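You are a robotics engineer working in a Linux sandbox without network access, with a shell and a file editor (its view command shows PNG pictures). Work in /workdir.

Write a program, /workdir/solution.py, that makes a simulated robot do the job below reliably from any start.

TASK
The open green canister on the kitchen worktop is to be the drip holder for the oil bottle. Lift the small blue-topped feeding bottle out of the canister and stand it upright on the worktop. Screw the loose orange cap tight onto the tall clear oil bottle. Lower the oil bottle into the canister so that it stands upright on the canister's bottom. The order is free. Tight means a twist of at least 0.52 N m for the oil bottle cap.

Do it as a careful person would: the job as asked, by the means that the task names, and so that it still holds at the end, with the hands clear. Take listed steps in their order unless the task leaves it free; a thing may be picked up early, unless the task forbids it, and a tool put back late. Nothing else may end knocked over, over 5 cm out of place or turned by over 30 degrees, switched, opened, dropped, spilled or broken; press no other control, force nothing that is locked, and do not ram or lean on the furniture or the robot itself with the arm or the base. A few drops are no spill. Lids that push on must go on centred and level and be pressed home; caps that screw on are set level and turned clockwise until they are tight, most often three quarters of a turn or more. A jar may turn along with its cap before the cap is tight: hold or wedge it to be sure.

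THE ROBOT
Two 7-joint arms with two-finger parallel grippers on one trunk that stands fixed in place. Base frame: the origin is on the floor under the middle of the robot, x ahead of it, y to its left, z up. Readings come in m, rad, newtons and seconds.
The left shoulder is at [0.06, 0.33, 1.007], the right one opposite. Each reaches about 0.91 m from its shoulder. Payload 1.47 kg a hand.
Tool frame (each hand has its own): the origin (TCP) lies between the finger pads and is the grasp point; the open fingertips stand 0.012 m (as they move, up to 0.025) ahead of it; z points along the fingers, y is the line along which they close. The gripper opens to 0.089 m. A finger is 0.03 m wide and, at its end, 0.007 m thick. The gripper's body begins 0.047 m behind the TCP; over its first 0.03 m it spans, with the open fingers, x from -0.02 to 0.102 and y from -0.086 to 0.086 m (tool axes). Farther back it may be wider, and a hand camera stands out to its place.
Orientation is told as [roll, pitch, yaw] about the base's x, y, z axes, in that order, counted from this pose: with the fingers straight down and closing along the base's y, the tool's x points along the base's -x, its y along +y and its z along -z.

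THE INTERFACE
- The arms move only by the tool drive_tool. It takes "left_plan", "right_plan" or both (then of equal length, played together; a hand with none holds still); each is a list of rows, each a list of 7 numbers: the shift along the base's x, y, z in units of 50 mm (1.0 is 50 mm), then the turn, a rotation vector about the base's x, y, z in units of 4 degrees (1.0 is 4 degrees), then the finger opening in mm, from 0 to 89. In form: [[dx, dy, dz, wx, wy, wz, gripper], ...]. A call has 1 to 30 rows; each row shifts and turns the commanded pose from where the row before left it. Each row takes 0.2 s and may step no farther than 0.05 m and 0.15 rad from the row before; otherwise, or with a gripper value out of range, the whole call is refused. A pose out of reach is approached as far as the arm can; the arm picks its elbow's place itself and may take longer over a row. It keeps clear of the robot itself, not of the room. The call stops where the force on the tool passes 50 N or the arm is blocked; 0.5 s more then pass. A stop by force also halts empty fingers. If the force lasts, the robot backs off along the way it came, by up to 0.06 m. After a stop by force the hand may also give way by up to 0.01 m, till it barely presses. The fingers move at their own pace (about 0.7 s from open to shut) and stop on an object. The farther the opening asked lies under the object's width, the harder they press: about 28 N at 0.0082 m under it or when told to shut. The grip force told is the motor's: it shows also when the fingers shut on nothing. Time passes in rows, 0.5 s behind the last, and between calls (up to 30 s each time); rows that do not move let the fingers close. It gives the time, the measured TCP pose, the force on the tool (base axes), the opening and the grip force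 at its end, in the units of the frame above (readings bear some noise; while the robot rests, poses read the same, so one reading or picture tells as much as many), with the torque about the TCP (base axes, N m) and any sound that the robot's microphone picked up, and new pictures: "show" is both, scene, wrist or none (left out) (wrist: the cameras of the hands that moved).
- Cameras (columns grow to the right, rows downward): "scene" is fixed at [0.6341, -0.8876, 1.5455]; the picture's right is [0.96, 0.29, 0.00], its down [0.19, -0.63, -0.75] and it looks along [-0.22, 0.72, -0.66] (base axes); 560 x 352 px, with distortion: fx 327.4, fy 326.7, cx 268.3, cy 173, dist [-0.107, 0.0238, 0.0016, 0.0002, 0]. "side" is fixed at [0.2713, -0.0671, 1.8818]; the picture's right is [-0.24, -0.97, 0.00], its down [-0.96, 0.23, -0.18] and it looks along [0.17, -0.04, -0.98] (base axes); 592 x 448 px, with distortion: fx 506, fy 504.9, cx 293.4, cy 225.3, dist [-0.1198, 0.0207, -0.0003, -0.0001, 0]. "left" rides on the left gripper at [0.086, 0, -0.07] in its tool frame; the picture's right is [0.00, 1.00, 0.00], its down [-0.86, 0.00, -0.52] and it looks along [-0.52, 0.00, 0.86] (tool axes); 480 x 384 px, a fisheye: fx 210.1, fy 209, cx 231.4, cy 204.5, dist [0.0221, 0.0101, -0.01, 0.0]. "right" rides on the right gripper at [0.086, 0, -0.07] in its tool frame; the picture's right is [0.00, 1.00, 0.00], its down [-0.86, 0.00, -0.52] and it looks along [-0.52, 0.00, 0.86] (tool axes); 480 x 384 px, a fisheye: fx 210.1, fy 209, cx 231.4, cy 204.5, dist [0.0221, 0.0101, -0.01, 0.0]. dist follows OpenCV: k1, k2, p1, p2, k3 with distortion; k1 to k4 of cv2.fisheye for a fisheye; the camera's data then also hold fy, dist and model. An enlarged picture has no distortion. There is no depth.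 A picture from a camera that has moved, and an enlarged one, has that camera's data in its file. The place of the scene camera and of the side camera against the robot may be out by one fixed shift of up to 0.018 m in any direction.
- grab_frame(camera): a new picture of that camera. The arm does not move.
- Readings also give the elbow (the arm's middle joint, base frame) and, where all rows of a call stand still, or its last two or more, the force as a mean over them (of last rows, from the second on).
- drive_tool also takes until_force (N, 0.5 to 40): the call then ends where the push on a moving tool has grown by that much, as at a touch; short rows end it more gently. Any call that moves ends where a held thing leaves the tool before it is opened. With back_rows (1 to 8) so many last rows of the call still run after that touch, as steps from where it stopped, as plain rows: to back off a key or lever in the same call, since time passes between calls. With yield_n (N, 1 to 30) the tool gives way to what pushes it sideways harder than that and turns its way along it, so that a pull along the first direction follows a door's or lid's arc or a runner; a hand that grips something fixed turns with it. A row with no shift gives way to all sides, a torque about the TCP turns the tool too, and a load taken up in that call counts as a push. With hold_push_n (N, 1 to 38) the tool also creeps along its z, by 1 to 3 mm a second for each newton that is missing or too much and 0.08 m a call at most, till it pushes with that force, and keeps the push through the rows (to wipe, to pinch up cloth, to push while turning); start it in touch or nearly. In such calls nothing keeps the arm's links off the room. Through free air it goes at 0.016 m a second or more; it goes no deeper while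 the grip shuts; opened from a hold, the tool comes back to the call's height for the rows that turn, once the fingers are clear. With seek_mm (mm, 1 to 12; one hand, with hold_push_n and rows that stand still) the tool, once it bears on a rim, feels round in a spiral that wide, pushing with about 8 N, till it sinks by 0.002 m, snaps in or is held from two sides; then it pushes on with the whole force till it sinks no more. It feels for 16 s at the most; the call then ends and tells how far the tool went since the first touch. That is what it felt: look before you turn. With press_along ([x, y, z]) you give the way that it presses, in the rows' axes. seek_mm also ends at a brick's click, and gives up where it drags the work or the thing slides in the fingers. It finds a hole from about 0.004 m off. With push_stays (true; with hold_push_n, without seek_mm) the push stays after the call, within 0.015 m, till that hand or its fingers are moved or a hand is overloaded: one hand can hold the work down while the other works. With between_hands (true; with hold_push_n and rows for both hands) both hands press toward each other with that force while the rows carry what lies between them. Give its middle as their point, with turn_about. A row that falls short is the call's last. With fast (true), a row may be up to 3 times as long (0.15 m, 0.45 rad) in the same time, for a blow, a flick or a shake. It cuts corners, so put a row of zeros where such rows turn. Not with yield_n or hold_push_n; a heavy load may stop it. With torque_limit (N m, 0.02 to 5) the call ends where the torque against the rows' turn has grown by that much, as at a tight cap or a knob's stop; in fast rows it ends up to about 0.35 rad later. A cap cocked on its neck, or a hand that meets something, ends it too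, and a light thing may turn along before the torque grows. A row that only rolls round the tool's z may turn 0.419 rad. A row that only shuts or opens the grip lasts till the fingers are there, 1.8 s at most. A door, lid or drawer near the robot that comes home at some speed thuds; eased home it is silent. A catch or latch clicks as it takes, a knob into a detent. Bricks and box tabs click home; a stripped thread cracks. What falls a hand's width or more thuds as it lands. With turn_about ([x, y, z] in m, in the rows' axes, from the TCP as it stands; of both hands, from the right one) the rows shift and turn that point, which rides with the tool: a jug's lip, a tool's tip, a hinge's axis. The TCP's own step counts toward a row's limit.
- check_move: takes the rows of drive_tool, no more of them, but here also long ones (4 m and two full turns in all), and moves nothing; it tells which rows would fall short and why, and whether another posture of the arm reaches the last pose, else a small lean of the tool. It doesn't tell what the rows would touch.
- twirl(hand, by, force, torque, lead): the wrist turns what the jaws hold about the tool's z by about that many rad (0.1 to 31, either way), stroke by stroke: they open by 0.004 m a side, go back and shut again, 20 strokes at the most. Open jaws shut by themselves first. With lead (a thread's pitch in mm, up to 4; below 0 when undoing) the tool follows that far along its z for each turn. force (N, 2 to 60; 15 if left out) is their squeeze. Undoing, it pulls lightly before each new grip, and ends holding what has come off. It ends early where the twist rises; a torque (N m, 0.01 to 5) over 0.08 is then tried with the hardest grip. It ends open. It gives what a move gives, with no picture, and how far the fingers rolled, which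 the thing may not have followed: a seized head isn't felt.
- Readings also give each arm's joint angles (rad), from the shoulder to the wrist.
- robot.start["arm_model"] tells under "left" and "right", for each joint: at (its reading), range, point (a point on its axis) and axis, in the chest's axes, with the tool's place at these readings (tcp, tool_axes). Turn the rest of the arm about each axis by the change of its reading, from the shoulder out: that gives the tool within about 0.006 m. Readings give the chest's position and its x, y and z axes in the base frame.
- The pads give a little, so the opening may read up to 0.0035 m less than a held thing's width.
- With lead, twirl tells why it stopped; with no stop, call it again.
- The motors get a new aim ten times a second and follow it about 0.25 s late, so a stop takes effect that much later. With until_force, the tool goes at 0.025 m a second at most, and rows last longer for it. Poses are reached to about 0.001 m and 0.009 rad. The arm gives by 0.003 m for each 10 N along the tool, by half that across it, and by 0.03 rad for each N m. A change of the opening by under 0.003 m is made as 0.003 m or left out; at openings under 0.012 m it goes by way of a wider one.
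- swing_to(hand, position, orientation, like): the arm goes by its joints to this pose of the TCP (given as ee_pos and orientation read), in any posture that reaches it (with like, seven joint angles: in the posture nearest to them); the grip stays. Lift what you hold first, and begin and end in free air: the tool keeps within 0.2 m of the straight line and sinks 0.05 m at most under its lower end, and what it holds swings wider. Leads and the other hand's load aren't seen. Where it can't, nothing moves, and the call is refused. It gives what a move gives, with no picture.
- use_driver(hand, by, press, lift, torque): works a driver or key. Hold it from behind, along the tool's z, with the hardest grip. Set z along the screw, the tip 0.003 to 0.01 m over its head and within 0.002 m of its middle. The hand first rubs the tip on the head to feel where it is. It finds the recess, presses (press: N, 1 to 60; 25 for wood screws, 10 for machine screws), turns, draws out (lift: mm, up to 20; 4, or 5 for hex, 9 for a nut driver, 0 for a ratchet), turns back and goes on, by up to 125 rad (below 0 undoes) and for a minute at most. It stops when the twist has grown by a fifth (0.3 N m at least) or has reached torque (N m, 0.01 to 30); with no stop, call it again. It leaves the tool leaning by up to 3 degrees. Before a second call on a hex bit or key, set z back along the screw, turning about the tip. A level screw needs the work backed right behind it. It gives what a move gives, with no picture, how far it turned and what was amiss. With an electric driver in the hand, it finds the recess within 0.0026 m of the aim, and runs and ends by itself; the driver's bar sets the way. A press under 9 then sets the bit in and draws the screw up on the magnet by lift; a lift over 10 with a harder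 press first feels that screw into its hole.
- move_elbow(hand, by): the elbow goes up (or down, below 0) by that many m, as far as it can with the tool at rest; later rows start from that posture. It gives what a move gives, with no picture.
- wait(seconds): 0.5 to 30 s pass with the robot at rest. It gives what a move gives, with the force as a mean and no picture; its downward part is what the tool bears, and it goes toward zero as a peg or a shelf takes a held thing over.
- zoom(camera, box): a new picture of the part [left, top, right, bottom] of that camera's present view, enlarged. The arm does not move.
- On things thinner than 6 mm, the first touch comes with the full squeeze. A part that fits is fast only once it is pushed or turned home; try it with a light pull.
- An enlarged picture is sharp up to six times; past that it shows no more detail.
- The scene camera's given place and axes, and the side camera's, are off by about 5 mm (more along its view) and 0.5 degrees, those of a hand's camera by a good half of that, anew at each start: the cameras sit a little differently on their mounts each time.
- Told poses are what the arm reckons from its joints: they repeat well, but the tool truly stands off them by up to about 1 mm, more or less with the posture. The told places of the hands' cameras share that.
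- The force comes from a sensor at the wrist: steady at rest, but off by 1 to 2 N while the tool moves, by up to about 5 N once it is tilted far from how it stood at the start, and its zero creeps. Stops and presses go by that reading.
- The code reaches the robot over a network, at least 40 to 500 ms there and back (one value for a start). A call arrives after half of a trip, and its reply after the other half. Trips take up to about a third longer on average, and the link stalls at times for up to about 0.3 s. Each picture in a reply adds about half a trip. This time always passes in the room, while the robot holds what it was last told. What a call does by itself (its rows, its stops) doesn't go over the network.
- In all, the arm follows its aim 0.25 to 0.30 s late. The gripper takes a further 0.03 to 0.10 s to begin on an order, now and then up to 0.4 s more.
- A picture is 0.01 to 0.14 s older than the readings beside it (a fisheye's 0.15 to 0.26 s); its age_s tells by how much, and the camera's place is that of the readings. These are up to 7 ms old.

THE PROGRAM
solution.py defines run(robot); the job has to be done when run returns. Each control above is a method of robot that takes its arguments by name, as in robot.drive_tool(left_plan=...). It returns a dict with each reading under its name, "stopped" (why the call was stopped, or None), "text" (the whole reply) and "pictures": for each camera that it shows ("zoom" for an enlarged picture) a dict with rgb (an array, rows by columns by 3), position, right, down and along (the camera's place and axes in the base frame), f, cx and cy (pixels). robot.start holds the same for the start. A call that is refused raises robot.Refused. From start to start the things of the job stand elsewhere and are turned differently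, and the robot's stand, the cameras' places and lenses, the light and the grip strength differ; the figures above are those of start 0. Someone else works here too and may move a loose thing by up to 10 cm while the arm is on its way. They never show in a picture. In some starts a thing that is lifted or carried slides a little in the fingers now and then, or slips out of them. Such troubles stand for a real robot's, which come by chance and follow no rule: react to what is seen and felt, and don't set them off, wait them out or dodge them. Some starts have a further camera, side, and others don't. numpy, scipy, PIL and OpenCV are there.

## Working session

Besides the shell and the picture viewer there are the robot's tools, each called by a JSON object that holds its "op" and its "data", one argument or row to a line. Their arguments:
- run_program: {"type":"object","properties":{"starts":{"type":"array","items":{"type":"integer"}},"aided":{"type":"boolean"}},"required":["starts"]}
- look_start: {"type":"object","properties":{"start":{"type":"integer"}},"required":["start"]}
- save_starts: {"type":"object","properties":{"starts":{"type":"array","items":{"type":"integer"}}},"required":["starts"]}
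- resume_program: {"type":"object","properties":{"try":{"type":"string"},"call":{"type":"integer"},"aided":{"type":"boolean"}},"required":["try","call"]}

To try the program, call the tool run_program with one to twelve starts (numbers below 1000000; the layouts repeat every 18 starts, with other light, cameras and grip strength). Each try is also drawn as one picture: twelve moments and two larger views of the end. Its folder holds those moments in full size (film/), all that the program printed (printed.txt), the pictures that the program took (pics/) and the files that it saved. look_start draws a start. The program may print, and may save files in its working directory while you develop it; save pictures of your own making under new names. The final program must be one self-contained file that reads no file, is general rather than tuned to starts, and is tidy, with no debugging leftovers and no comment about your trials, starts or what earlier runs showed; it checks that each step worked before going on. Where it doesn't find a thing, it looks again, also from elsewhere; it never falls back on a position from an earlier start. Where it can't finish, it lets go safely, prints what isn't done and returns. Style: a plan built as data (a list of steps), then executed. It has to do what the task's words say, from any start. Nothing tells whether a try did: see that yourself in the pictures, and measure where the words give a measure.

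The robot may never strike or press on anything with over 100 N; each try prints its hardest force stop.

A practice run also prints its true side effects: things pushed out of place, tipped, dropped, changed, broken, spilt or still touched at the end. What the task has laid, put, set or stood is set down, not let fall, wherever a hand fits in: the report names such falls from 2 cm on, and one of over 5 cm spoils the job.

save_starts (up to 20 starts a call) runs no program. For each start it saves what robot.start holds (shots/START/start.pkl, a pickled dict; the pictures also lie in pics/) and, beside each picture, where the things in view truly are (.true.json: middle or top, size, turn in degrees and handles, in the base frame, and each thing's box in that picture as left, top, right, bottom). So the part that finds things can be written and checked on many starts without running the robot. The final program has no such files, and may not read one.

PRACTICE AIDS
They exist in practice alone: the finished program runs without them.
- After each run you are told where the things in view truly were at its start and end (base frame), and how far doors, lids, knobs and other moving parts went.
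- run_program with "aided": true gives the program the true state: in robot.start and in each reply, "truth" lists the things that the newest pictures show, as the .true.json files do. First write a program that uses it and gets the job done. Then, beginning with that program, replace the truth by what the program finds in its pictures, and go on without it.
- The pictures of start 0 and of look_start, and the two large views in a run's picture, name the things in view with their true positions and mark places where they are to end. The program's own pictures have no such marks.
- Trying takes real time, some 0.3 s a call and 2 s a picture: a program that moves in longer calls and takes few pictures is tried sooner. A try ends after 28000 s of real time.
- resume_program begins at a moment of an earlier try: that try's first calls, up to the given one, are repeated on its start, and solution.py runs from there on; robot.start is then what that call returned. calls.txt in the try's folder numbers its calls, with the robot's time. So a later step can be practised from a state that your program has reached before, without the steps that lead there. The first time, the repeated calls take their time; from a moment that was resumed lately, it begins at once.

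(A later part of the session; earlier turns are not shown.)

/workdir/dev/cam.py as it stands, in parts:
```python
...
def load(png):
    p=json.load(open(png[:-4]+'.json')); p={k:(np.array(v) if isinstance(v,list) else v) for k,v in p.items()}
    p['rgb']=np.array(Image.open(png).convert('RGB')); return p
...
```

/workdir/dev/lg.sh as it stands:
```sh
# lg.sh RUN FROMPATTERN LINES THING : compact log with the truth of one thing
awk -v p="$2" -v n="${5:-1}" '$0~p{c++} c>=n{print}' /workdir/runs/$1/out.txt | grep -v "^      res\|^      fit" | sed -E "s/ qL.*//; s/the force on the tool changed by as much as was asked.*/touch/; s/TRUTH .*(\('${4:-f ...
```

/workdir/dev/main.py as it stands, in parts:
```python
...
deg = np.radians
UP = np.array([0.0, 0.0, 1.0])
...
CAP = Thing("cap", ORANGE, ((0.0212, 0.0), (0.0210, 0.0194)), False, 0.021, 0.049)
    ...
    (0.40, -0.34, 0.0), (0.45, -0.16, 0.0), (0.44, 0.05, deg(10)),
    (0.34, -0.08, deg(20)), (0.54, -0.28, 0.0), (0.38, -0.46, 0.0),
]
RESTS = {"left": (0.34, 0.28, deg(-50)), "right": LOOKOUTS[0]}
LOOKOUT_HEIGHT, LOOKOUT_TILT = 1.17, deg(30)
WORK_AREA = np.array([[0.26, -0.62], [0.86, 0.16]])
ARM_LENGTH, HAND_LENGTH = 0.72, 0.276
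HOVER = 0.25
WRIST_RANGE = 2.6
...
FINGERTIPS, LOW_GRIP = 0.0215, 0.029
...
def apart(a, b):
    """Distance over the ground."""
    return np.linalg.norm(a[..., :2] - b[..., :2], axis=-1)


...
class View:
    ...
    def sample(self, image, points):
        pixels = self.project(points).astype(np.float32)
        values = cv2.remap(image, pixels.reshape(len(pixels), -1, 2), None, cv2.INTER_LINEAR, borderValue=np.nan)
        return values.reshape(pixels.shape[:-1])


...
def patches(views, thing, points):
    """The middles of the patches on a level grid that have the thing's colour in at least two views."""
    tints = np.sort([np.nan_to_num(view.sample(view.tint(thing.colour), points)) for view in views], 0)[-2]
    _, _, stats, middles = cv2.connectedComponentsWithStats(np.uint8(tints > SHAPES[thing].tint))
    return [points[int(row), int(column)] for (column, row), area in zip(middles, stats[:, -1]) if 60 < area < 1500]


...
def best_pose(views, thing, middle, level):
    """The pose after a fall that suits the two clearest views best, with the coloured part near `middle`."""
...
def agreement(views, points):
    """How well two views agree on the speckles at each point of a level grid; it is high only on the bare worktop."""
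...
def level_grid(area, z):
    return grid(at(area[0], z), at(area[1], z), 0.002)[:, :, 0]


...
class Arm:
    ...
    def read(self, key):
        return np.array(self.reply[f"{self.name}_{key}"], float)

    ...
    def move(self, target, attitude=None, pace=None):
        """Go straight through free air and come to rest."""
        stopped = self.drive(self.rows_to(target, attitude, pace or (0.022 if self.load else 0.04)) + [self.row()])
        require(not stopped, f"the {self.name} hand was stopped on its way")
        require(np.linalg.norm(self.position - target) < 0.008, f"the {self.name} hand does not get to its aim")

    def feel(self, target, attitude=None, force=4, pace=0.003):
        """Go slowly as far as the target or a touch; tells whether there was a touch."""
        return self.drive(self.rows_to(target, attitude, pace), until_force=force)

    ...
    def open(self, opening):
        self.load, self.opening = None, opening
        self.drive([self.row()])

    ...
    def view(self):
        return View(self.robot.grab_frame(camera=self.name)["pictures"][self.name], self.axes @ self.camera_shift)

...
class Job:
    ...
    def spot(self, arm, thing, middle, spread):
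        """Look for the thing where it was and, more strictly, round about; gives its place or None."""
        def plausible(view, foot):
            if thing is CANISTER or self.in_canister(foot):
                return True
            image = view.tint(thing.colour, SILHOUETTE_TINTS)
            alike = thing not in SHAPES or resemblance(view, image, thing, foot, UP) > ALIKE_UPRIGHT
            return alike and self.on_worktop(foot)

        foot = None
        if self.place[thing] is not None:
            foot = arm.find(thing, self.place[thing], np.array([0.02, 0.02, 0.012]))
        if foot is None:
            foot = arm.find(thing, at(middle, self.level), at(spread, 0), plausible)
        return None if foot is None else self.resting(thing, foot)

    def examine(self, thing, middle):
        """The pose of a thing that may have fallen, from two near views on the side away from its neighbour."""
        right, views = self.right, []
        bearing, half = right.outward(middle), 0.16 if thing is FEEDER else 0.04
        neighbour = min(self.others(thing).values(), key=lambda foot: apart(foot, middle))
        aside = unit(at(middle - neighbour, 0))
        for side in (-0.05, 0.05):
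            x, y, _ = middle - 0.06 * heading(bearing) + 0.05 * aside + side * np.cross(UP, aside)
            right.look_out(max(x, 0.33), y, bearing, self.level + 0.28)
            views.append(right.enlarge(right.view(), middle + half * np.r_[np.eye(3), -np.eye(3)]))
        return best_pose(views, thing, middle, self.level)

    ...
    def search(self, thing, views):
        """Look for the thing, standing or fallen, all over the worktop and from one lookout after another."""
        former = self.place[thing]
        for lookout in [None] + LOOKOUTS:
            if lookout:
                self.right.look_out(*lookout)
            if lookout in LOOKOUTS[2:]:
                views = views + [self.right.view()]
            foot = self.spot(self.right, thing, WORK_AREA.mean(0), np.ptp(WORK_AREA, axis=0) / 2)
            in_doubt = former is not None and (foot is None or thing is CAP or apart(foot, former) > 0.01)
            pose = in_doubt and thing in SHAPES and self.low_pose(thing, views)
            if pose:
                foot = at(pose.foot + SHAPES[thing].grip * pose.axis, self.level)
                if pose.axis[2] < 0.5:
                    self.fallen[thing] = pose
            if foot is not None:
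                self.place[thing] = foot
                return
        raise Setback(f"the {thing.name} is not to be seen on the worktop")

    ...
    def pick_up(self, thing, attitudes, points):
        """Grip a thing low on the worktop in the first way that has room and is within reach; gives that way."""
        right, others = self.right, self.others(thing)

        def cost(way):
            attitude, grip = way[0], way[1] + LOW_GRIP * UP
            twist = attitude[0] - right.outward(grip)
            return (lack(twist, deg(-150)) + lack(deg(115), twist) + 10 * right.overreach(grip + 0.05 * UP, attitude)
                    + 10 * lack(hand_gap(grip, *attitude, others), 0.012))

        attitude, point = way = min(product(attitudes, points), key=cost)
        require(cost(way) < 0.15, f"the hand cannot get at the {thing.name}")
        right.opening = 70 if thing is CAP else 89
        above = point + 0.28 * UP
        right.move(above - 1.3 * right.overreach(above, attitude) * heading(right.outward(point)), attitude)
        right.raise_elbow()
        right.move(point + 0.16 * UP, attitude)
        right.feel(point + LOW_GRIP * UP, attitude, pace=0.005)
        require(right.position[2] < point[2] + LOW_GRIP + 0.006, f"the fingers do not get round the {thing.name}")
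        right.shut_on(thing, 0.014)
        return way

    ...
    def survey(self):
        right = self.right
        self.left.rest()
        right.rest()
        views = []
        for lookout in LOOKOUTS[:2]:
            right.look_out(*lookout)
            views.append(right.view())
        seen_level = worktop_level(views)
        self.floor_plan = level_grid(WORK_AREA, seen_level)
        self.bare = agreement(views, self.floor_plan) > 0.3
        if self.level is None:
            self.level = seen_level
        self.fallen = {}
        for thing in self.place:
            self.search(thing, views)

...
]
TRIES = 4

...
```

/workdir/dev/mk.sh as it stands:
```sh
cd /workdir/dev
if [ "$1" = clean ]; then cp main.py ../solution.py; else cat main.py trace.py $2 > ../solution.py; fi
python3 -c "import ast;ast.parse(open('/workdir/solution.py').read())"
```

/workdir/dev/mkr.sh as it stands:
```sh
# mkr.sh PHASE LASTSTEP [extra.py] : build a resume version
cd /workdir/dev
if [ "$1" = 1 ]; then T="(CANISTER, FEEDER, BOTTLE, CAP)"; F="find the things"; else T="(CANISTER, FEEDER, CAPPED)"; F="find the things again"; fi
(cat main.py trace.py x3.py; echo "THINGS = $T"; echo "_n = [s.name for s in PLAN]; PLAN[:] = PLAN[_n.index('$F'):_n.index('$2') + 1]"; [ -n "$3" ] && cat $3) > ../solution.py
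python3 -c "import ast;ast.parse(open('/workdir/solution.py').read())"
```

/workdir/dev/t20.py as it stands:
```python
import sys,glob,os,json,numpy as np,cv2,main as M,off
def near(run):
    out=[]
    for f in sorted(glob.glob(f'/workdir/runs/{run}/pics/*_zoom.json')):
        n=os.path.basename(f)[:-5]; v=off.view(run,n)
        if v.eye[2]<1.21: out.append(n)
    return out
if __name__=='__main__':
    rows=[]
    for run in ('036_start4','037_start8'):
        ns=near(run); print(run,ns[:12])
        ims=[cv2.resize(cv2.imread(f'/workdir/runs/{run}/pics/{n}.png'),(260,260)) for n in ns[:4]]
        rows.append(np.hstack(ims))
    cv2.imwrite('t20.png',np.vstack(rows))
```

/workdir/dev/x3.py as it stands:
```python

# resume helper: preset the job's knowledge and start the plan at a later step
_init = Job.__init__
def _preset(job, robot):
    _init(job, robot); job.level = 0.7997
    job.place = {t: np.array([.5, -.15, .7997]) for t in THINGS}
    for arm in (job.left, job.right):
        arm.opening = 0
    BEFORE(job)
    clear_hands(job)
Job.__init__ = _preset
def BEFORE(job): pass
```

{"op": "run_program", "data": {
  "starts": [78,79,80,81,82,83,84,85,86,87,88,89]
}}

```text
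start 78: the program ran to its end; ended at 198 s after 177 calls; force stops 0; side effects: none; picture: runs/043_start78/film.png
truly, at the start (base frame, m): feeding bottle middle [0.59, -0.04, 0.879], turned -90.0 degrees; terrazzo worktop top [0.51, -0.23, 0.8], turned -90.0 degrees; oil bottle middle [0.366, -0.193, 0.899], turned -139.0 degrees; canister middle [0.59, -0.04, 0.871], turned -90.0 degrees; oil bottle cap middle [0.42, -0.05, 0.81], turned -90.0 degrees
truly, at the end (base frame, m): feeding bottle middle [0.573, -0.359, 0.875], turned -91.0 degrees; terrazzo worktop top [0.51, -0.23, 0.8], turned -90.0 degrees; oil bottle middle [0.592, -0.034, 0.903], turned -144.0 degrees; canister middle [0.59, -0.04, 0.871], turned -91.0 degrees; oil bottle cap middle [0.592, -0.034, 0.996], turned 5.0 degrees; steel fork middle [0.725, 0.0, 0.889], turned -161.0 degrees; soup bowl middle [0.78, 0.07, 1.272], turned -90.0 degrees; drinking glass middle [0.74, 0.22, 1.291], turned -90.0 degrees; rice paddle middle [0.76, -0.01, 0.899], turned 0.0 degrees
Done.

start 79: the program ran to its end; ended at 238 s after 178 calls; force stops 0; side effects: none; picture: runs/043_start79/film.png
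truly, at the start (base frame, m): feeding bottle middle [0.64, -0.04, 0.879], turned -90.0 degrees; terrazzo worktop top [0.56, -0.23, 0.8], turned -90.0 degrees; oil bottle middle [0.474, -0.448, 0.899], turned -104.0 degrees; canister middle [0.64, -0.04, 0.871], turned -90.0 degrees; melamine plate middle [0.838, 0.415, 1.283], turned -90.0 degrees; melamine plate middle [0.838, 0.492, 1.304], turned -89.0 degrees; melamine plate middle [0.838, 0.456, 1.31], turned -90.0 degrees; melamine plate middle [0.838, 0.529, 1.306], turned -89.0 degrees; melamine plate middle [0.838, 0.379, 1.295], turned -89.0 degrees; melamine plate middle [0.838, 0.345, 1.314], turned -89.0 degrees; carrier bag middle [0.8, 0.687, 1.063], turned -90.0 degrees
truly, at the end (base frame, m): feeding bottle middle [0.61, -0.36, 0.875], turned -90.0 degrees; terrazzo worktop top [0.56, -0.23, 0.8], turned -90.0 degrees; oil bottle middle [0.642, -0.039, 0.903], turned -103.0 degrees; canister middle [0.64, -0.04, 0.871], turned -90.0 degrees; oil bottle cap middle [0.642, -0.039, 0.996], turned -1.0 degrees
truly, parts that move: rice cooker lever slides from 0 (shut) to 18 (open) mm: -0 at the start, -0 to -0 on the way, -0 at the end; rice cooker lid turns from 0 (shut) to 88 (open) degrees: -0 at the start, -0 to -0 on the way, -0 at the end
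Done.

start 80: the program ran to its end; ended at 214 s after 178 calls; force stops 0; side effects: none; picture: runs/043_start80/film.png
truly, at the start (base frame, m): feeding bottle middle [0.64, -0.04, 0.879], turned -90.0 degrees; terrazzo worktop top [0.56, -0.23, 0.8], turned -90.0 degrees; oil bottle middle [0.49, -0.138, 0.899], turned -41.0 degrees; canister middle [0.64, -0.04, 0.871], turned -90.0 degrees; oil bottle cap middle [0.47, -0.05, 0.81], turned -90.0 degrees
truly, at the end (base frame, m): feeding bottle middle [0.625, -0.362, 0.875], turned -91.0 degrees; terrazzo worktop top [0.56, -0.23, 0.8], turned -90.0 degrees; oil bottle middle [0.641, -0.039, 0.903], turned -37.0 degrees; canister middle [0.64, -0.04, 0.871], turned -90.0 degrees; oil bottle cap middle [0.641, -0.039, 0.996], turned 0.0 degrees; steel fork middle [0.775, 0.0, 0.889], turned -161.0 degrees
Done.

start 81: the program ran to its end; ended at 210 s after 179 calls; force stops 0; side effects: none; picture: runs/043_start81/film.png
truly, at the start (base frame, m): feeding bottle middle [0.69, 0.01, 0.879], turned -90.0 degrees; terrazzo worktop top [0.61, -0.18, 0.8], turned -90.0 degrees; oil bottle middle [0.491, -0.172, 0.899], turned 159.0 degrees; canister middle [0.69, 0.01, 0.871], turned -90.0 degrees; oil bottle cap middle [0.52, 0.0, 0.81], turned -90.0 degrees
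truly, at the end (base frame, m): feeding bottle middle [0.685, -0.303, 0.875], turned -90.0 degrees; terrazzo worktop top [0.61, -0.18, 0.8], turned -90.0 degrees; oil bottle middle [0.691, 0.008, 0.903], turned 164.0 degrees; canister middle [0.69, 0.01, 0.871], turned -90.0 degrees; oil bottle cap middle [0.691, 0.008, 0.996], turned -3.0 degrees
Done.

start 82: the program ran to its end; ended at 197 s after 178 calls; force stops 0; side effects: none; picture: runs/043_start82/film.png
truly, at the start (base frame, m): feeding bottle middle [0.64, 0.01, 0.879], turned -90.0 degrees; terrazzo worktop top [0.56, -0.18, 0.8], turned -90.0 degrees; oil bottle middle [0.627, -0.161, 0.899], turned -12.0 degrees; canister middle [0.64, 0.01, 0.871], turned -90.0 degrees; oil bottle cap middle [0.47, 0.0, 0.81], turned -90.0 degrees
truly, at the end (base frame, m): feeding bottle middle [0.625, -0.308, 0.875], turned -90.0 degrees; terrazzo worktop top [0.56, -0.18, 0.8], turned -90.0 degrees; oil bottle middle [0.642, 0.011, 0.903], turned 9.0 degrees; canister middle [0.64, 0.01, 0.871], turned -90.0 degrees; oil bottle cap middle [0.642, 0.011, 0.996], turned 1.0 degrees
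Done.

start 83: the program ran to its end; ended at 250 s after 179 calls; force stops 0; side effects: none; picture: runs/043_start83/film.png
truly, at the start (base frame, m): feeding bottle middle [0.69, -0.04, 0.879], turned -90.0 degrees; terrazzo worktop top [0.61, -0.23, 0.8], turned -90.0 degrees; oil bottle middle [0.639, -0.329, 0.899], turned -2.0 degrees; canister middle [0.69, -0.04, 0.871], turned -90.0 degrees; oil bottle cap middle [0.52, -0.05, 0.81], turned -90.0 degrees
truly, at the end (base frame, m): feeding bottle middle [0.684, -0.359, 0.875], turned -93.0 degrees; terrazzo worktop top [0.61, -0.23, 0.8], turned -90.0 degrees; oil bottle middle [0.692, -0.041, 0.903], turned 23.0 degrees; canister middle [0.69, -0.04, 0.871], turned -90.0 degrees; oil bottle cap middle [0.692, -0.041, 0.996], turned -1.0 degrees
Done.

start 84: the program ran to its end; ended at 248 s after 274 calls; force stops 0; side effects: none; picture: runs/043_start84/film.png
truly, at the start (base frame, m): feeding bottle middle [0.59, -0.04, 0.879], turned -90.0 degrees; terrazzo worktop top [0.51, -0.23, 0.8], turned -90.0 degrees; oil bottle middle [0.471, -0.419, 0.899], turned 116.0 degrees; canister middle [0.59, -0.04, 0.871], turned -90.0 degrees; oil bottle cap middle [0.42, -0.05, 0.81], turned -90.0 degrees; steel fork middle [0.725, 0.0, 0.889], turned -178.0 degrees; rice paddle middle [0.76, -0.01, 0.899], turned 0.0 degrees
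truly, at the end (base frame, m): feeding bottle middle [0.59, -0.04, 0.879], turned -90.0 degrees; terrazzo worktop top [0.51, -0.23, 0.8], turned -90.0 degrees; oil bottle middle [0.436, -0.201, 0.899], turned 127.0 degrees; canister middle [0.59, -0.04, 0.871], turned -90.0 degrees
truly, parts that move: rice cooker lever slides from 0 (shut) to 18 (open) mm: -0 at the start, -0 to -0 on the way, -0 at the end; rice cooker lid turns from 0 (shut) to 88 (open) degrees: -0 at the start, -0 to -0 on the way, -0 at the end
Setback in 'set the cap on the neck': the cap has slipped out of the fingers.
Setback in 'find the things': the cap has slipped out of the fingers.
Setback in 'find the things': the cap is not to be seen on the worktop.
Setback in 'find the things': the cap is not to be seen on the worktop.
Setback in 'find the things': the cap is not to be seen on the worktop.
Not done: find the things; take hold of the oil bottle; stand it ready for capping; find its neck; pick up the cap; set the cap on the neck; screw the cap down; tighten the cap; let go of the oil bottle; find the things again; take hold of the feeding bottle; stand it on the worktop; take hold of the capped bottle; lower it into the canister; check the result.

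start 85: the program ran to its end; ended at 199 s after 178 calls; force stops 0; side effects: none; picture: runs/043_start85/film.png
truly, at the start (base frame, m): feeding bottle middle [0.64, 0.01, 0.879], turned -90.0 degrees; terrazzo worktop top [0.56, -0.18, 0.8], turned -90.0 degrees; oil bottle middle [0.642, -0.401, 0.899], turned 63.0 degrees; canister middle [0.64, 0.01, 0.871], turned -90.0 degrees; oil bottle cap middle [0.47, 0.0, 0.81], turned -90.0 degrees
truly, at the end (base frame, m): feeding bottle middle [0.62, -0.31, 0.875], turned -90.0 degrees; terrazzo worktop top [0.56, -0.18, 0.8], turned -90.0 degrees; oil bottle middle [0.643, 0.01, 0.903], turned 85.0 degrees; canister middle [0.64, 0.01, 0.871], turned -90.0 degrees; oil bottle cap middle [0.643, 0.01, 0.996], turned 5.0 degrees
truly, parts that move: rice cooker lid turns from 0 (shut) to 88 (open) degrees: -0 at the start, -0 to -0 on the way, -0 at the end; rice cooker lever slides from 0 (shut) to 18 (open) mm: -0 at the start, -0 to -0 on the way, -0 at the end
Done.

start 86: the program ran to its end; ended at 293 s after 184 calls; force stops 0; side effects: none; picture: runs/043_start86/film.png
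truly, at the start (base frame, m): feeding bottle middle [0.59, -0.04, 0.879], turned -90.0 degrees; terrazzo worktop top [0.51, -0.23, 0.8], turned -90.0 degrees; oil bottle middle [0.406, -0.132, 0.899], turned -12.0 degrees; canister middle [0.59, -0.04, 0.871], turned -90.0 degrees; drinking glass middle [0.74, 0.22, 1.291], turned -90.0 degrees; soup bowl middle [0.78, 0.07, 1.272], turned -90.0 degrees; oil bottle cap middle [0.42, -0.05, 0.81], turned -90.0 degrees
truly, at the end (base frame, m): feeding bottle middle [0.571, -0.366, 0.875], turned -92.0 degrees; terrazzo worktop top [0.51, -0.23, 0.8], turned -90.0 degrees; oil bottle middle [0.596, -0.039, 0.903], turned -22.0 degrees; canister middle [0.591, -0.04, 0.871], turned -90.0 degrees; oil bottle cap middle [0.596, -0.039, 0.996], turned 5.0 degrees; steel fork middle [0.725, 0.0, 0.889], turned -161.0 degrees; soup bowl middle [0.78, 0.07, 1.272], turned -90.0 degrees; rice paddle middle [0.76, -0.01, 0.899], turned 0.0 degrees; drinking glass middle [0.74, 0.22, 1.291], turned -90.0 degrees
Done.

start 87: the program ran to its end; ended at 196 s after 178 calls; force stops 0; side effects: none; picture: runs/043_start87/film.png
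truly, at the start (base frame, m): feeding bottle middle [0.69, 0.01, 0.879], turned -90.0 degrees; terrazzo worktop top [0.61, -0.18, 0.8], turned -90.0 degrees; oil bottle middle [0.627, -0.172, 0.899], turned -126.0 degrees; canister middle [0.69, 0.01, 0.871], turned -90.0 degrees; oil bottle cap middle [0.52, 0.0, 0.81], turned -90.0 degrees
truly, at the end (base frame, m): feeding bottle middle [0.673, -0.319, 0.875], turned -90.0 degrees; terrazzo worktop top [0.61, -0.18, 0.8], turned -90.0 degrees; oil bottle middle [0.686, 0.009, 0.903], turned -109.0 degrees; canister middle [0.69, 0.01, 0.871], turned -90.0 degrees; oil bottle cap middle [0.686, 0.009, 0.996], turned -2.0 degrees
truly, parts that move: kitchen tap lever turns from 0 (shut) to 85 (open) degrees: -0 at the start, -0 to -0 on the way, -0 at the end
Done.

start 88: the program ran to its end; ended at 202 s after 178 calls; force stops 0; side effects: none; picture: runs/043_start88/film.png
truly, at the start (base frame, m): feeding bottle middle [0.69, 0.01, 0.879], turned -90.0 degrees; terrazzo worktop top [0.61, -0.18, 0.8], turned -90.0 degrees; oil bottle middle [0.622, -0.275, 0.899], turned 128.0 degrees; canister middle [0.69, 0.01, 0.871], turned -90.0 degrees; oil bottle cap middle [0.52, 0.0, 0.81], turned -90.0 degrees
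truly, at the end (base frame, m): feeding bottle middle [0.699, -0.294, 0.875], turned -90.0 degrees; terrazzo worktop top [0.61, -0.18, 0.8], turned -90.0 degrees; oil bottle middle [0.693, 0.01, 0.903], turned 147.0 degrees; canister middle [0.69, 0.01, 0.871], turned -90.0 degrees; oil bottle cap middle [0.693, 0.01, 0.996], turned 0.0 degrees
truly, parts that move: rice cooker lever slides from 0 (shut) to 18 (open) mm: -0 at the start, -0 to -0 on the way, -0 at the end
Done.

start 89: the program ran to its end; ended at 236 s after 177 calls; force stops 0; side effects: none; picture: runs/043_start89/film.png
truly, at the start (base frame, m): feeding bottle middle [0.59, -0.04, 0.879], turned -90.0 degrees; terrazzo worktop top [0.51, -0.23, 0.8], turned -90.0 degrees; oil bottle middle [0.451, -0.202, 0.899], turned -121.0 degrees; canister middle [0.59, -0.04, 0.871], turned -90.0 degrees; oil bottle cap middle [0.42, -0.05, 0.81], turned -90.0 degrees
truly, at the end (base frame, m): feeding bottle middle [0.577, -0.366, 0.875], turned -90.0 degrees; terrazzo worktop top [0.51, -0.23, 0.8], turned -90.0 degrees; oil bottle middle [0.592, -0.039, 0.903], turned -119.0 degrees; canister middle [0.59, -0.04, 0.871], turned -90.0 degrees; oil bottle cap middle [0.592, -0.039, 0.996], turned 2.0 degrees; soup bowl middle [0.78, 0.07, 1.272], turned -90.0 degrees; steel fork middle [0.725, 0.0, 0.889], turned -161.0 degrees; drinking glass middle [0.74, 0.22, 1.291], turned -90.0 degrees; rice paddle middle [0.76, -0.01, 0.899], turned 0.0 degrees
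Done.
```

```bash
cd /workdir && sed -n 52,112p runs/043_start84/calls.txt | cut -c1-150 | awk '{printf "%s | ", $0} END{print ""}'; ls runs/043_start84/pics | grep png | sed -n 24,60p | tr '\n' ' '
```

```text
52 59.8 s drive_tool | 53 61.5 s drive_tool | 54 61.5 s grab_frame | 55 61.6 s zoom | 56 64.8 s drive_tool | 57 65.9 s drive_tool | 58 67.1 s drive_tool | 59 68.1 s drive_tool | 60 73.4 s drive_tool | 61 74.3 s move_elbow | 62 75.3 s drive_tool | 63 76.2 s drive_tool | 64 77.4 s drive_tool | 65 78.4 s drive_tool | 66 80.5 s drive_tool | 67 84.5 s drive_tool | 68 85.5 s drive_tool | 69 87.3 s swing_to | 70 88.3 s drive_tool | 71 89.4 s swing_to | 72 90.3 s drive_tool | 73 90.4 s grab_frame | 74 92.3 s drive_tool | 75 92.4 s grab_frame | 76 94.1 s grab_frame | 77 94.2 s zoom | 78 94.3 s grab_frame | 79 94.4 s zoom | 80 94.5 s grab_frame | 81 94.7 s zoom | 82 94.8 s grab_frame | 83 94.9 s grab_frame | 84 95.4 s zoom | 85 99.6 s drive_tool | 86 99.7 s grab_frame | 87 99.7 s zoom | 88 101.3 s drive_tool | 89 101.3 s grab_frame | 90 101.4 s zoom | 91 104.8 s drive_tool | 92 105.7 s move_elbow | 93 107.2 s drive_tool | 94 113.2 s drive_tool | 95 114.9 s drive_tool | 96 117.9 s drive_tool | 97 119.2 s drive_tool | 98 120.2 s drive_tool | 99 121.5 s drive_tool | 100 122.5 s drive_tool | 101 123.5 s drive_tool | 102 125.3 s drive_tool | 103 126.2 s drive_tool | 104 127.0 s swing_to | 105 128.0 s drive_tool | 106 128.8 s swing_to | 107 129.8 s drive_tool | 108 129.8 s grab_frame | 109 131.6 s drive_tool | 110 131.7 s grab_frame | 111 133.4 s grab_frame | 112 133.5 s zoom | 
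055_left.png 056_zoom.png 064_left.png 065_zoom.png 087_right.png 089_right.png 091_right.png 092_zoom.png 093_right.png 094_zoom.png 095_right.png 096_zoom.png 097_right.png 098_right.png 099_zoom.png 102_right.png 103_zoom.png 105_right.png 106_zoom.png 128_right.png 130_right.png 131_right.png 133_zoom.png 134_right.png 135_zoom.png 136_right.png 137_zoom.png 138_right.png 139_right.png 140_zoom.png 141_zoom.png 142_zoom.png 144_right.png 145_right.png 146_zoom.png 147_zoom.png 149_right.png 
```

View /workdir/runs/043_start84/film.png

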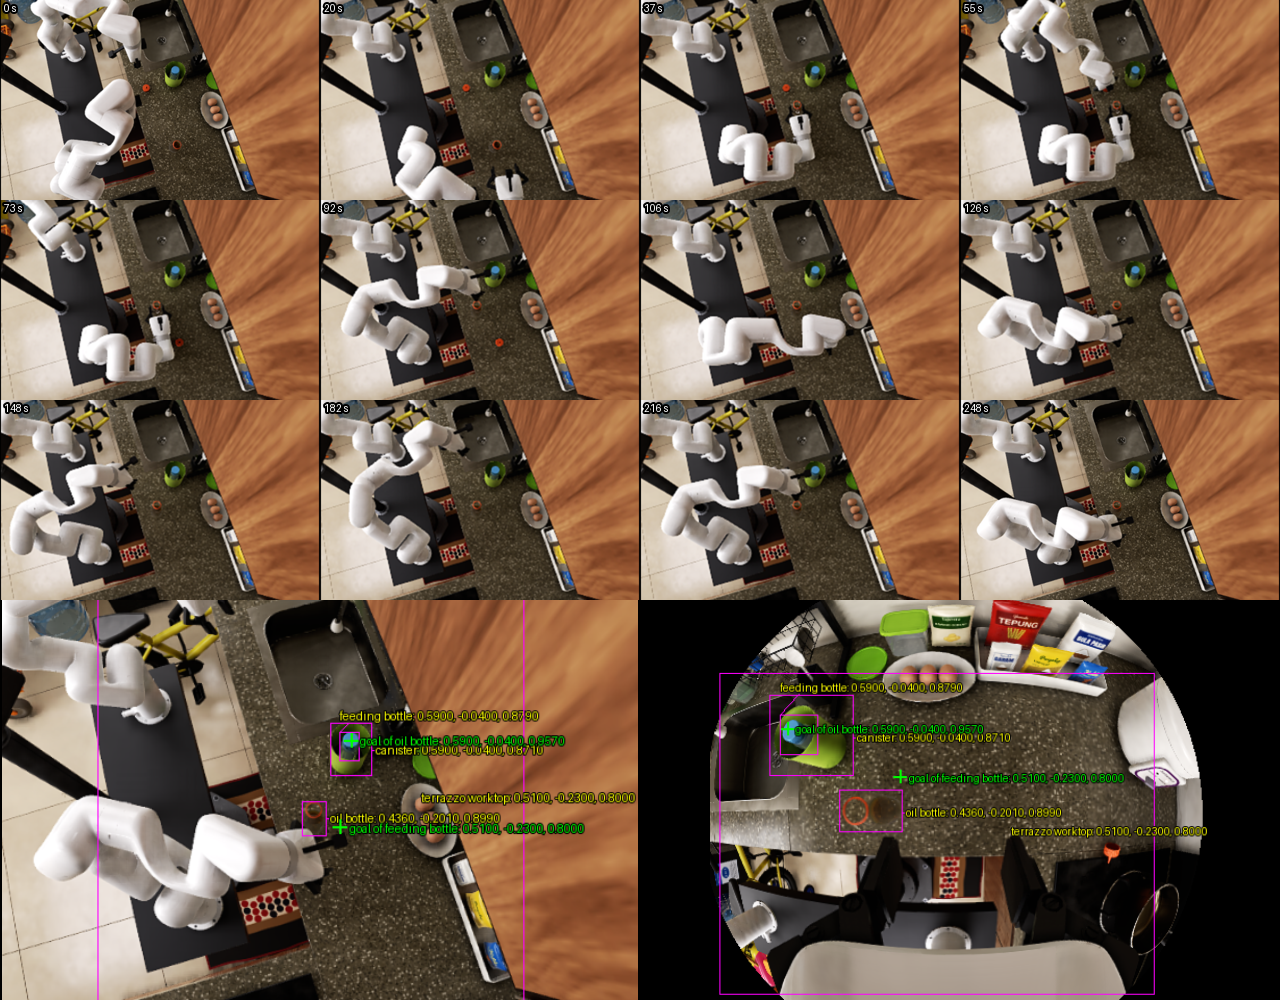

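```bash
cd /workdir/dev && cat > t23.py <<'EOF'
import numpy as np,cv2,main as M,off,t9
run='043_start84'
vs=[off.view(run,n) for n in ('103_zoom','106_zoom')]
f=[off.view(run,n) for n in ('087_right','089_right')]
plan=M.level_grid(M.WORK_AREA,.8)
for m in M.patches(f,M.CAP,plan+.025*M.UP):
    p=M.best_pose(f,M.CAP,m,.8)
    if p.score>.7:
        q=M.best_pose(vs,M.CAP,p.foot+.01*p.axis,.8); print(np.round(m,3),'%.2f'%p.score,'near %.2f'%q.score,np.round(q.foot,3),np.round(q.axis,2))
big=M.level_grid(np.array([[.2,-1.0],[.86,.16]]),.8)
g=[off.view(run,n) for n in ('128_right','130_right')]
for m in M.patches(g,M.CAP,big+.025*M.UP):
    p=M.best_pose(g,M.CAP,m,.8); print('end',np.round(m,3),'%.2f'%p.score,np.round(p.axis,2))
ims=[cv2.resize(cv2.imread(f'/workdir/runs/{run}/pics/{n}.png'),(384,384)) for n in ('103_zoom','106_zoom')]+[cv2.imread(f'/workdir/runs/{run}/pics/128_right.png')]
cv2.imwrite('t23.png',np.hstack(ims))
EOF
python3 t23.py
```

```text
[ 0.506 -0.402  0.825] 0.89 near 0.97 [ 0.506 -0.406  0.8  ] [0. 0. 1.]
end [ 0.33  -0.742  0.825] 0.66 [ 0.42 -0.73 -0.54]
```

View /workdir/dev/t23.png

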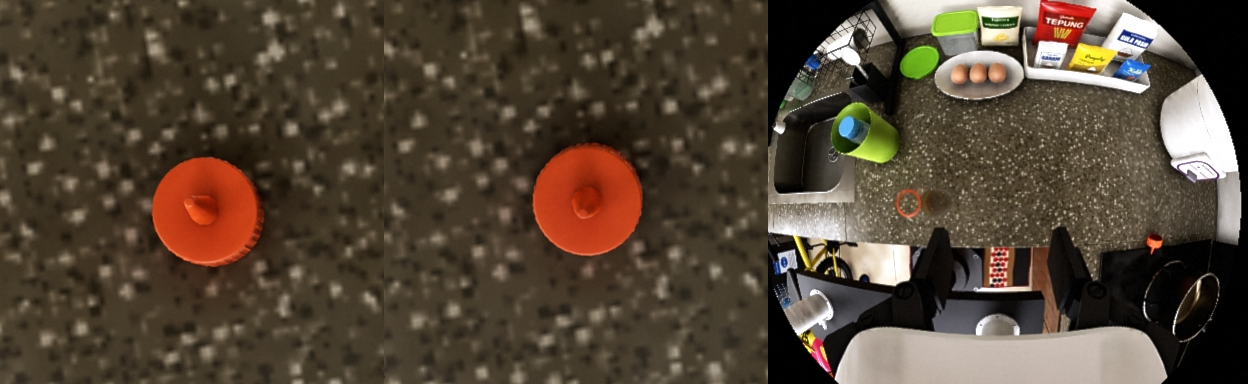

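```bash
cd /workdir && python3 - <<'EOF'
import json,glob
seen={}
for s in (0,12,6):
  for f in glob.glob(f'shots/{s}/**/*.true.json',recursive=True):
    d=json.load(open(f)); d=d if isinstance(d,list) else d.get('things',d.get('truth',[]))
    for t in d:
        c=t.get('centre',t.get('middle',t.get('top')))
        if c and c[1]<-.4: seen[t['name']]=(c,t.get('size'))
for k,v in seen.items(): print(k,v)
EOF
cd dev && cat > t24.py <<'EOF'
import glob,os,numpy as np,cv2,main as M,off
run='043_start84'
rights=sorted(os.path.basename(f)[:-4] for f in glob.glob(f'/workdir/runs/{run}/pics/*_right.png'))
V=[]
for n in rights[rights.index('128_right'):][:24]:
    v=off.view(run,n)
    if all(np.linalg.norm(v.eye-w.eye)>.02 for w in V): V.append(v)
print([np.round(v.eye,2).tolist() for v in V])
plan=M.level_grid(np.array([[.2,-1.05],[.86,.16]]),.8)
rgb=np.dstack([np.nan_to_num(V[-1].sample(np.ascontiguousarray(V[-1].rgb[...,c]),plan)) for c in (2,1,0)])
maps=[M.agreement(p,plan)>.3 for p in (V[:2],V[-2:],[V[0],V[-1]])]
print([int(b[M.apart(plan,np.array([.33,-.742]))<.086].sum()) for b in maps])
im=[rgb]+[np.dstack([b*255.]*3) for b in maps]
im=[i[::-1,::-1] for i in im]
cv2.imwrite('t24.png',np.vstack([np.hstack(im[:2]),np.hstack(im[2:])]).astype(np.uint8))
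for m in M.patches(V,M.CAP,plan+.025*M.UP): print(np.round(m,2),'%.2f'%M.best_pose(V,M.CAP,m,.8).score)
EOF
python3 t24.py
```

```text
oil bottle ([0.471, -0.419, 0.899], [0.062, 0.062, 0.198])
[[0.44, -0.34, 1.27], [0.49, -0.16, 1.27], [0.48, 0.06, 1.27], [0.38, -0.07, 1.27], [0.58, -0.28, 1.27], [0.42, -0.46, 1.27]]
[3789, 3440, 4165]
[ 0.3  -0.4   0.82] 0.59
[ 0.31 -0.33  0.82] 0.46
[ 0.33 -0.75  0.82] 0.74
[ 0.86 -0.45  0.82] 0.57
```

View /workdir/dev/t24.png

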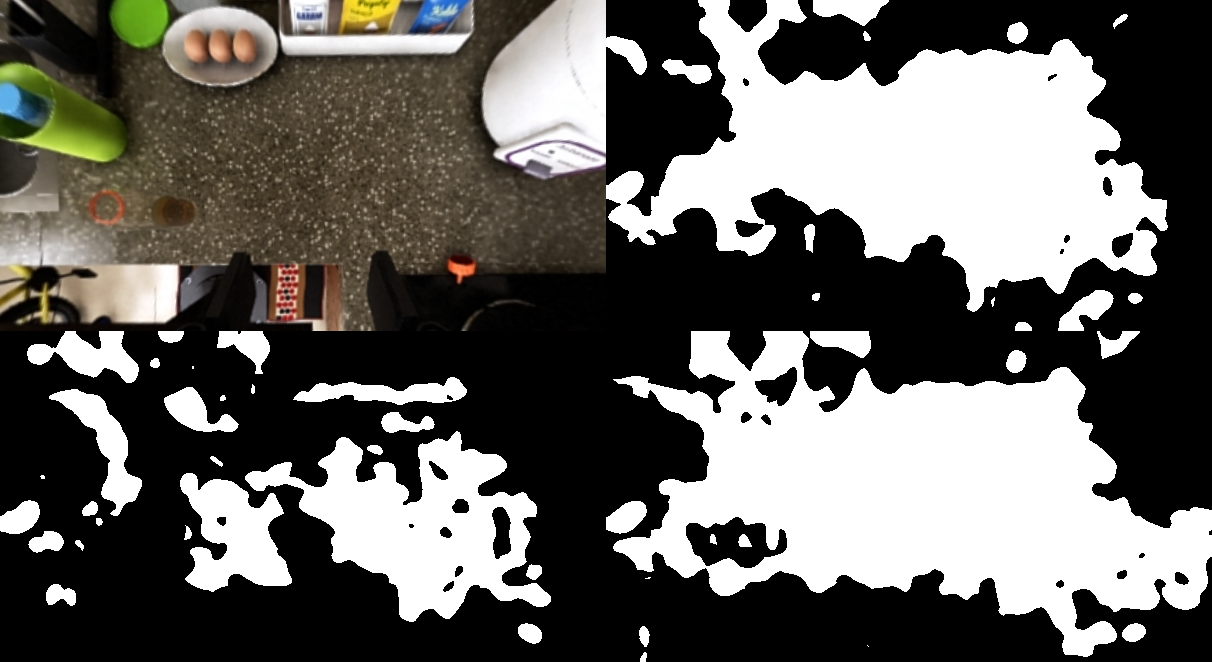

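```bash
cd /workdir && python3 - <<'EOF'
p='dev/main.py'
s=open(p).read()
def rep(a,b):
    global s
    assert s.count(a)==1,a
    s=s.replace(a,b)
rep('(0.54, -0.28, 0.0), (0.38, -0.46, 0.0),\n','(0.54, -0.28, 0.0), (0.38, -0.46, 0.0), (0.36, -0.62, deg(-15)),\n')
rep('''WORK_AREA = np.array([[0.26, -0.62], [0.86, 0.16]])
''','''WORK_AREA = np.array([[0.26, -0.62], [0.86, 0.16]])
ROLL_AREA = np.array([[0.26, -0.90], [0.86, 0.16]])  # how far a fallen thing is looked for
''')
rep('self.floor_plan = level_grid(WORK_AREA, seen_level)','self.floor_plan = level_grid(ROLL_AREA, seen_level)')
rep('bearing, self.level + 0.28)','bearing, self.level + 0.32)')
rep('''        right.move(point + 0.16 * UP, attitude)
        right.feel(point + LOW_GRIP * UP, attitude, pace=0.005)
''','''        if not right.feel(point + 0.16 * UP, attitude, force=6, pace=0.01):
            right.feel(point + LOW_GRIP * UP, attitude, pace=0.005)
''')
open(p,'w').write(s)
EOF
sh dev/mkr.sh 1 "check the result" && echo built
```

```text
built
```

{"op": "resume_program", "data": {
  "try": "runs/043_start84",
  "call": 106
}}

```text
start 84: the program ran to its end; ended at 396 s after 191 calls; force stops 0; side effects: none; picture: runs/044_start84/film.png
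truly, at the start (base frame, m): feeding bottle middle [0.59, -0.04, 0.879], turned -90.0 degrees; terrazzo worktop top [0.51, -0.23, 0.8], turned -90.0 degrees; oil bottle middle [0.471, -0.419, 0.899], turned 116.0 degrees; canister middle [0.59, -0.04, 0.871], turned -90.0 degrees; oil bottle cap middle [0.42, -0.05, 0.81], turned -90.0 degrees; steel fork middle [0.725, 0.0, 0.889], turned -178.0 degrees; rice paddle middle [0.76, -0.01, 0.899], turned 0.0 degrees
truly, at the end (base frame, m): feeding bottle middle [0.59, -0.04, 0.879], turned -90.0 degrees; terrazzo worktop top [0.51, -0.23, 0.8], turned -90.0 degrees; oil bottle middle [0.436, -0.201, 0.899], turned 127.0 degrees; canister middle [0.59, -0.04, 0.871], turned -90.0 degrees
truly, parts that move: rice cooker lever slides from 0 (shut) to 18 (open) mm: -0 at the start, -0 to -0 on the way, -0 at the end; rice cooker lid turns from 0 (shut) to 88 (open) degrees: -0 at the start, -0 to -0 on the way, -0 at the end
Setback in 'find the things': the fingers do not get round the cap.
Setback in 'find the things': the cap is not in the fingers.
Setback in 'find the things': the cap has slipped out of the fingers.
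Setback in 'find the things': the cap has slipped out of the fingers.
Not done: find the things; take hold of the oil bottle; stand it ready for capping; find its neck; pick up the cap; set the cap on the neck; screw the cap down; tighten the cap; let go of the oil bottle; find the things again; take hold of the feeding bottle; stand it on the worktop; take hold of the capped bottle; lower it into the canister; check the result.
```

```bash
cd /workdir && grep "POSE cap 2 s 0.[789]\|POSE cap [3-9] s 0.[789]\|EXC\|until_force\| r n1 \|STOP" runs/044_start84/out.txt | sed -E 's/ el \[[^]]*\]//; s/ Mz [-0-9.]+//; s/stopped in row//' | cut -c1-150 | head -40; cd dev; python3 - <<'EOF'
import t20,cv2,numpy as np,off,glob,os
run='044_start84'
ns=[os.path.basename(f)[:-5] for f in sorted(glob.glob(f'/workdir/runs/{run}/pics/*_zoom.json'))]
ns=[n for n in ns if off.view(run,n).eye[2]<1.25 and int(n[:3])>130]
print(ns)
cv2.imwrite('t20.png',np.hstack([cv2.resize(cv2.imread(f'/workdir/runs/{run}/pics/{n}.png'),(260,260)) for n in ns[::2][:4]]))
EOF
```

```text
  t131.7 r n1  [399.9, -339.8, 1169.9] att [-0.1, 30.1] F [0.8, 0.2, -0.5] w 72.0 j7 -0.54  
    POSE cap 4 s 0.72 mid [332.7, -744.1, 822.7] slope -33 yaw -61
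    POSE cap 2 s 0.87 mid [328.6, -749.2, 822.7] slope -33 yaw -176
  t187.3 r n12 {'until_force': 6} [324.0, -750.2, 958.7] att [-176.2, -19.8] F [0.2, 0.8, -0.5] w 69.1 j7 1.72  
  t190.2 r n27 {'until_force': 4} [324.7, -751.1, 913.5] att [-176.3, -19.7] F [0.3, 0.4, -0.3] w 69.1 j7 1.68 STOP  12 (right hand): the force on the
EXC Setback('the fingers do not get round the cap')
  t221.3 r n13 {'until_force': 6} [328.7, -769.6, 960.2] att [-58.7, -0.2] F [-0.3, 0.6, 0.1] w 69.1 j7 0.07  
  t227.3 r n27 {'until_force': 4} [328.5, -769.7, 828.4] att [-58.7, -0.2] F [-0.5, 0.2, 0.1] w 69.1 j7 0.15  
  t228.4 r n1  [332.5, -769.6, 833.4] att [-58.3, 0.4] F [3.0, 1.9, 7.7] w 23.6 j7 0.15  
EXC Setback('the cap is not in the fingers')
  t231.0 r n1  [332.2, -769.4, 833.3] att [-58.3, 0.3] F [-0.6, 0.4, 0.2] w 59.5 j7 0.15  
    POSE cap 2 s 0.78 mid [336.9, -748.4, 820.7] slope 0 yaw -105
    POSE cap 2 s 0.90 mid [335.4, -750.6, 820.7] slope 0 yaw 172
  t264.8 r n13 {'until_force': 6} [329.2, -749.9, 959.6] att [-187.7, -19.8] F [0.5, 0.6, -0.1] w 69.6 j7 1.93  
  t270.8 r n27 {'until_force': 4} [329.3, -750.0, 830.4] att [-187.7, -20.0] F [0.2, 0.6, -0.1] w 69.6 j7 1.92  
  t272.5 r n1  [329.4, -750.3, 831.0] att [-187.7, -20.4] F [0.3, 0.4, -0.3] w 41.3 j7 1.90  
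  t276.9 r n67  [371.7, -670.2, 859.6] att [-130.8, -20.1] F [0.2, 0.6, -0.6] w 12.7 j7 1.20 STOP  15 (right hand): the held thing left the tool; the 
EXC Setback('the cap has slipped out of the fingers')
  t279.3 r n1  [371.8, -670.4, 859.4] att [-130.8, -20.1] F [0.0, 0.2, -0.7] w 60.0 j7 1.20  
    POSE cap 2 s 0.70 mid [331.5, -764.3, 820.7] slope 0 yaw -124
  t308.0 r n13 {'until_force': 6} [327.4, -785.8, 960.1] att [-59.7, 0.0] F [-0.7, 0.4, 0.2] w 70.1 j7 0.08  
  t313.9 r n27 {'until_force': 4} [327.7, -785.4, 828.2] att [-59.7, 0.0] F [-0.5, 0.6, -0.1] w 70.1 j7 0.17  
  t315.6 r n1  [333.2, -784.6, 832.4] att [-59.6, -0.1] F [5.5, 2.7, 5.6] w 42.0 j7 0.17  
  t336.1 r n25 {'until_force': 3} [412.5, 92.4, 835.5] att [125.3, -0.0] F [-0.6, 0.4, 0.2] w 40.0 j7 -1.57 STOP  11 (right hand): the force on the to
  t337.3 r n1  [412.5, 92.5, 835.5] att [125.3, -0.0] F [-0.5, 0.5, 0.1] w 60.0 j7 -1.57  
    POSE cap 2 s 0.83 mid [419.3, 63.5, 822.7] slope -33 yaw -37
    POSE cap 2 s 0.94 mid [420.9, 68.8, 822.7] slope -33 yaw -42
  t375.8 r n13 {'until_force': 6} [425.0, 64.0, 960.4] att [137.4, -19.8] F [0.0, 1.0, 0.3] w 70.1 j7 -1.50  
  t381.8 r n27 {'until_force': 4} [424.8, 67.3, 827.3] att [137.3, -20.0] F [0.0, 0.8, 0.3] w 70.1 j7 -1.49  
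  t383.5 r n1  [424.9, 67.1, 828.0] att [137.4, -20.3] F [0.0, 0.9, 0.3] w 40.8 j7 -1.49  
  t385.9 r n12  [425.0, 66.7, 1021.2] att [137.4, -20.5] F [0.0, 0.9, 0.1] w 0.0 j7 -1.51 STOP  10 (right hand): the held thing left the tool; the com
EXC Setback('the cap has slipped out of the fingers')
  t388.0 r n1  [424.9, 66.7, 1021.3] att [137.3, -20.5] F [0.0, 0.9, 0.3] w 60.0 j7 -1.51  
['183_zoom', '186_zoom', '245_zoom', '248_zoom', '321_zoom', '324_zoom']
```

View /workdir/dev/t20.png

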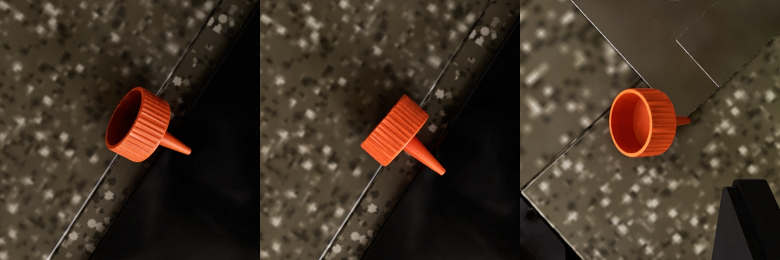

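```bash
cd /workdir && python3 - <<'EOF'
p='dev/main.py'
s=open(p).read()
def rep(a,b):
    global s
    assert s.count(a)==1,a
    s=s.replace(a,b)
rep('''            foot = self.spot(self.right, thing, WORK_AREA.mean(0), np.ptp(WORK_AREA, axis=0) / 2)
            in_doubt = former is not None and (foot is None or thing is CAP or apart(foot, former) > 0.01)
''','''            foot = None
            if thing is not CAP or former is None:  # from afar, a fallen cap looks much like a standing one
                foot = self.spot(self.right, thing, WORK_AREA.mean(0), np.ptp(WORK_AREA, axis=0) / 2)
            in_doubt = former is not None and (foot is None or apart(foot, former) > 0.01)
''')
rep('TRIES = 4','TRIES = 6')
open(p,'w').write(s)
EOF
sh dev/mkr.sh 1 "check the result" && echo built
```

```text
built
```

{"op": "resume_program", "data": {
  "try": "runs/043_start84",
  "call": 106
}}

```text
start 84: the program ran to its end; ended at 674 s after 394 calls; force stops 0; side effects: none; picture: runs/045_start84/film.png
truly, at the start (base frame, m): feeding bottle middle [0.59, -0.04, 0.879], turned -90.0 degrees; terrazzo worktop top [0.51, -0.23, 0.8], turned -90.0 degrees; oil bottle middle [0.471, -0.419, 0.899], turned 116.0 degrees; canister middle [0.59, -0.04, 0.871], turned -90.0 degrees; oil bottle cap middle [0.42, -0.05, 0.81], turned -90.0 degrees; steel fork middle [0.725, 0.0, 0.889], turned -178.0 degrees; rice paddle middle [0.76, -0.01, 0.899], turned 0.0 degrees
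truly, at the end (base frame, m): feeding bottle middle [0.579, -0.359, 0.875], turned -90.0 degrees; terrazzo worktop top [0.51, -0.23, 0.8], turned -90.0 degrees; oil bottle middle [0.592, -0.046, 0.903], turned 129.0 degrees; canister middle [0.59, -0.04, 0.871], turned -90.0 degrees; oil bottle cap middle [0.592, -0.046, 0.996], turned 150.0 degrees; steel fork middle [0.725, 0.0, 0.889], turned -161.0 degrees; rice paddle middle [0.76, -0.01, 0.899], turned 0.0 degrees
truly, parts that move: rice cooker lever slides from 0 (shut) to 18 (open) mm: -0 at the start, -0 to -0 on the way, -0 at the end; rice cooker lid turns from 0 (shut) to 88 (open) degrees: -0 at the start, -0 to -0 on the way, -0 at the end
Setback in 'find the things': the fingers do not get round the cap.
Setback in 'find the things': the fingers do not get round the cap.
Setback in 'find the things': the cap has slipped out of the fingers.
Setback in 'find the things': the cap has slipped out of the fingers.
Done.
```

```bash
cd /workdir && cp dev/main.py dev/main_v5.py && sh dev/mk.sh clean && cmp solution.py dev/main.py && md5sum solution.py && awk 'length>120{print FNR": "length}' solution.py; grep -n "#" solution.py | grep -v "# ---" | cut -c1-170
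```

```text
fe34779013f103e19270aa41edefa1bb  solution.py
21:# colour: weights on R, G and B; circles: radius and height of the two edges of the part that has this colour.
33:# tint: how much of its colour the coloured part has at the least;
34:# pieces: strength of colour, and radius and height of the two ends, of each convex piece that shows the colour;
35:# lies: slope of the axis and height of the foot for each way in which the thing may come to rest after a fall;
36:# grip, tilt: how far from its foot and with what tilt of the fingers it is taken to be stood up again.
53:LOOKOUTS = [  # x, y and bearing of the right hand as it looks down on the worktop
60:ROLL_AREA = np.array([[0.26, -0.90], [0.86, 0.16]])  # how far a fallen thing is looked for
66:HAND = np.array([  # spheres that cover a hand: x, y, z in its tool frame, and radius
72:# height of the TCP over the thing's foot, tilt of the fingers, opening to come and go with, reading when shut
329:        self.berth = None  # the position and attitude in which the load can be let go
454:        arc = deg(100) if held and thing is CAP else np.pi  # the neck's ring may blend with the cap's lower edge
461:            if not held and sight[2] < -0.11:  # from far above, the known height tells the distance best
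492:    # Keeping track of the things
556:            if thing is not CAP or former is None:  # from afar, a fallen cap looks much like a standing one
597:    # Moves that the steps share
784:    # The steps
900:                self.regrip_cap(seat, attitude)  # a cap that slips out over the neck may have dropped onto it
1037:# After a setback both hands let go and the plan goes on from the step named; if none is, the step is tried again.
```

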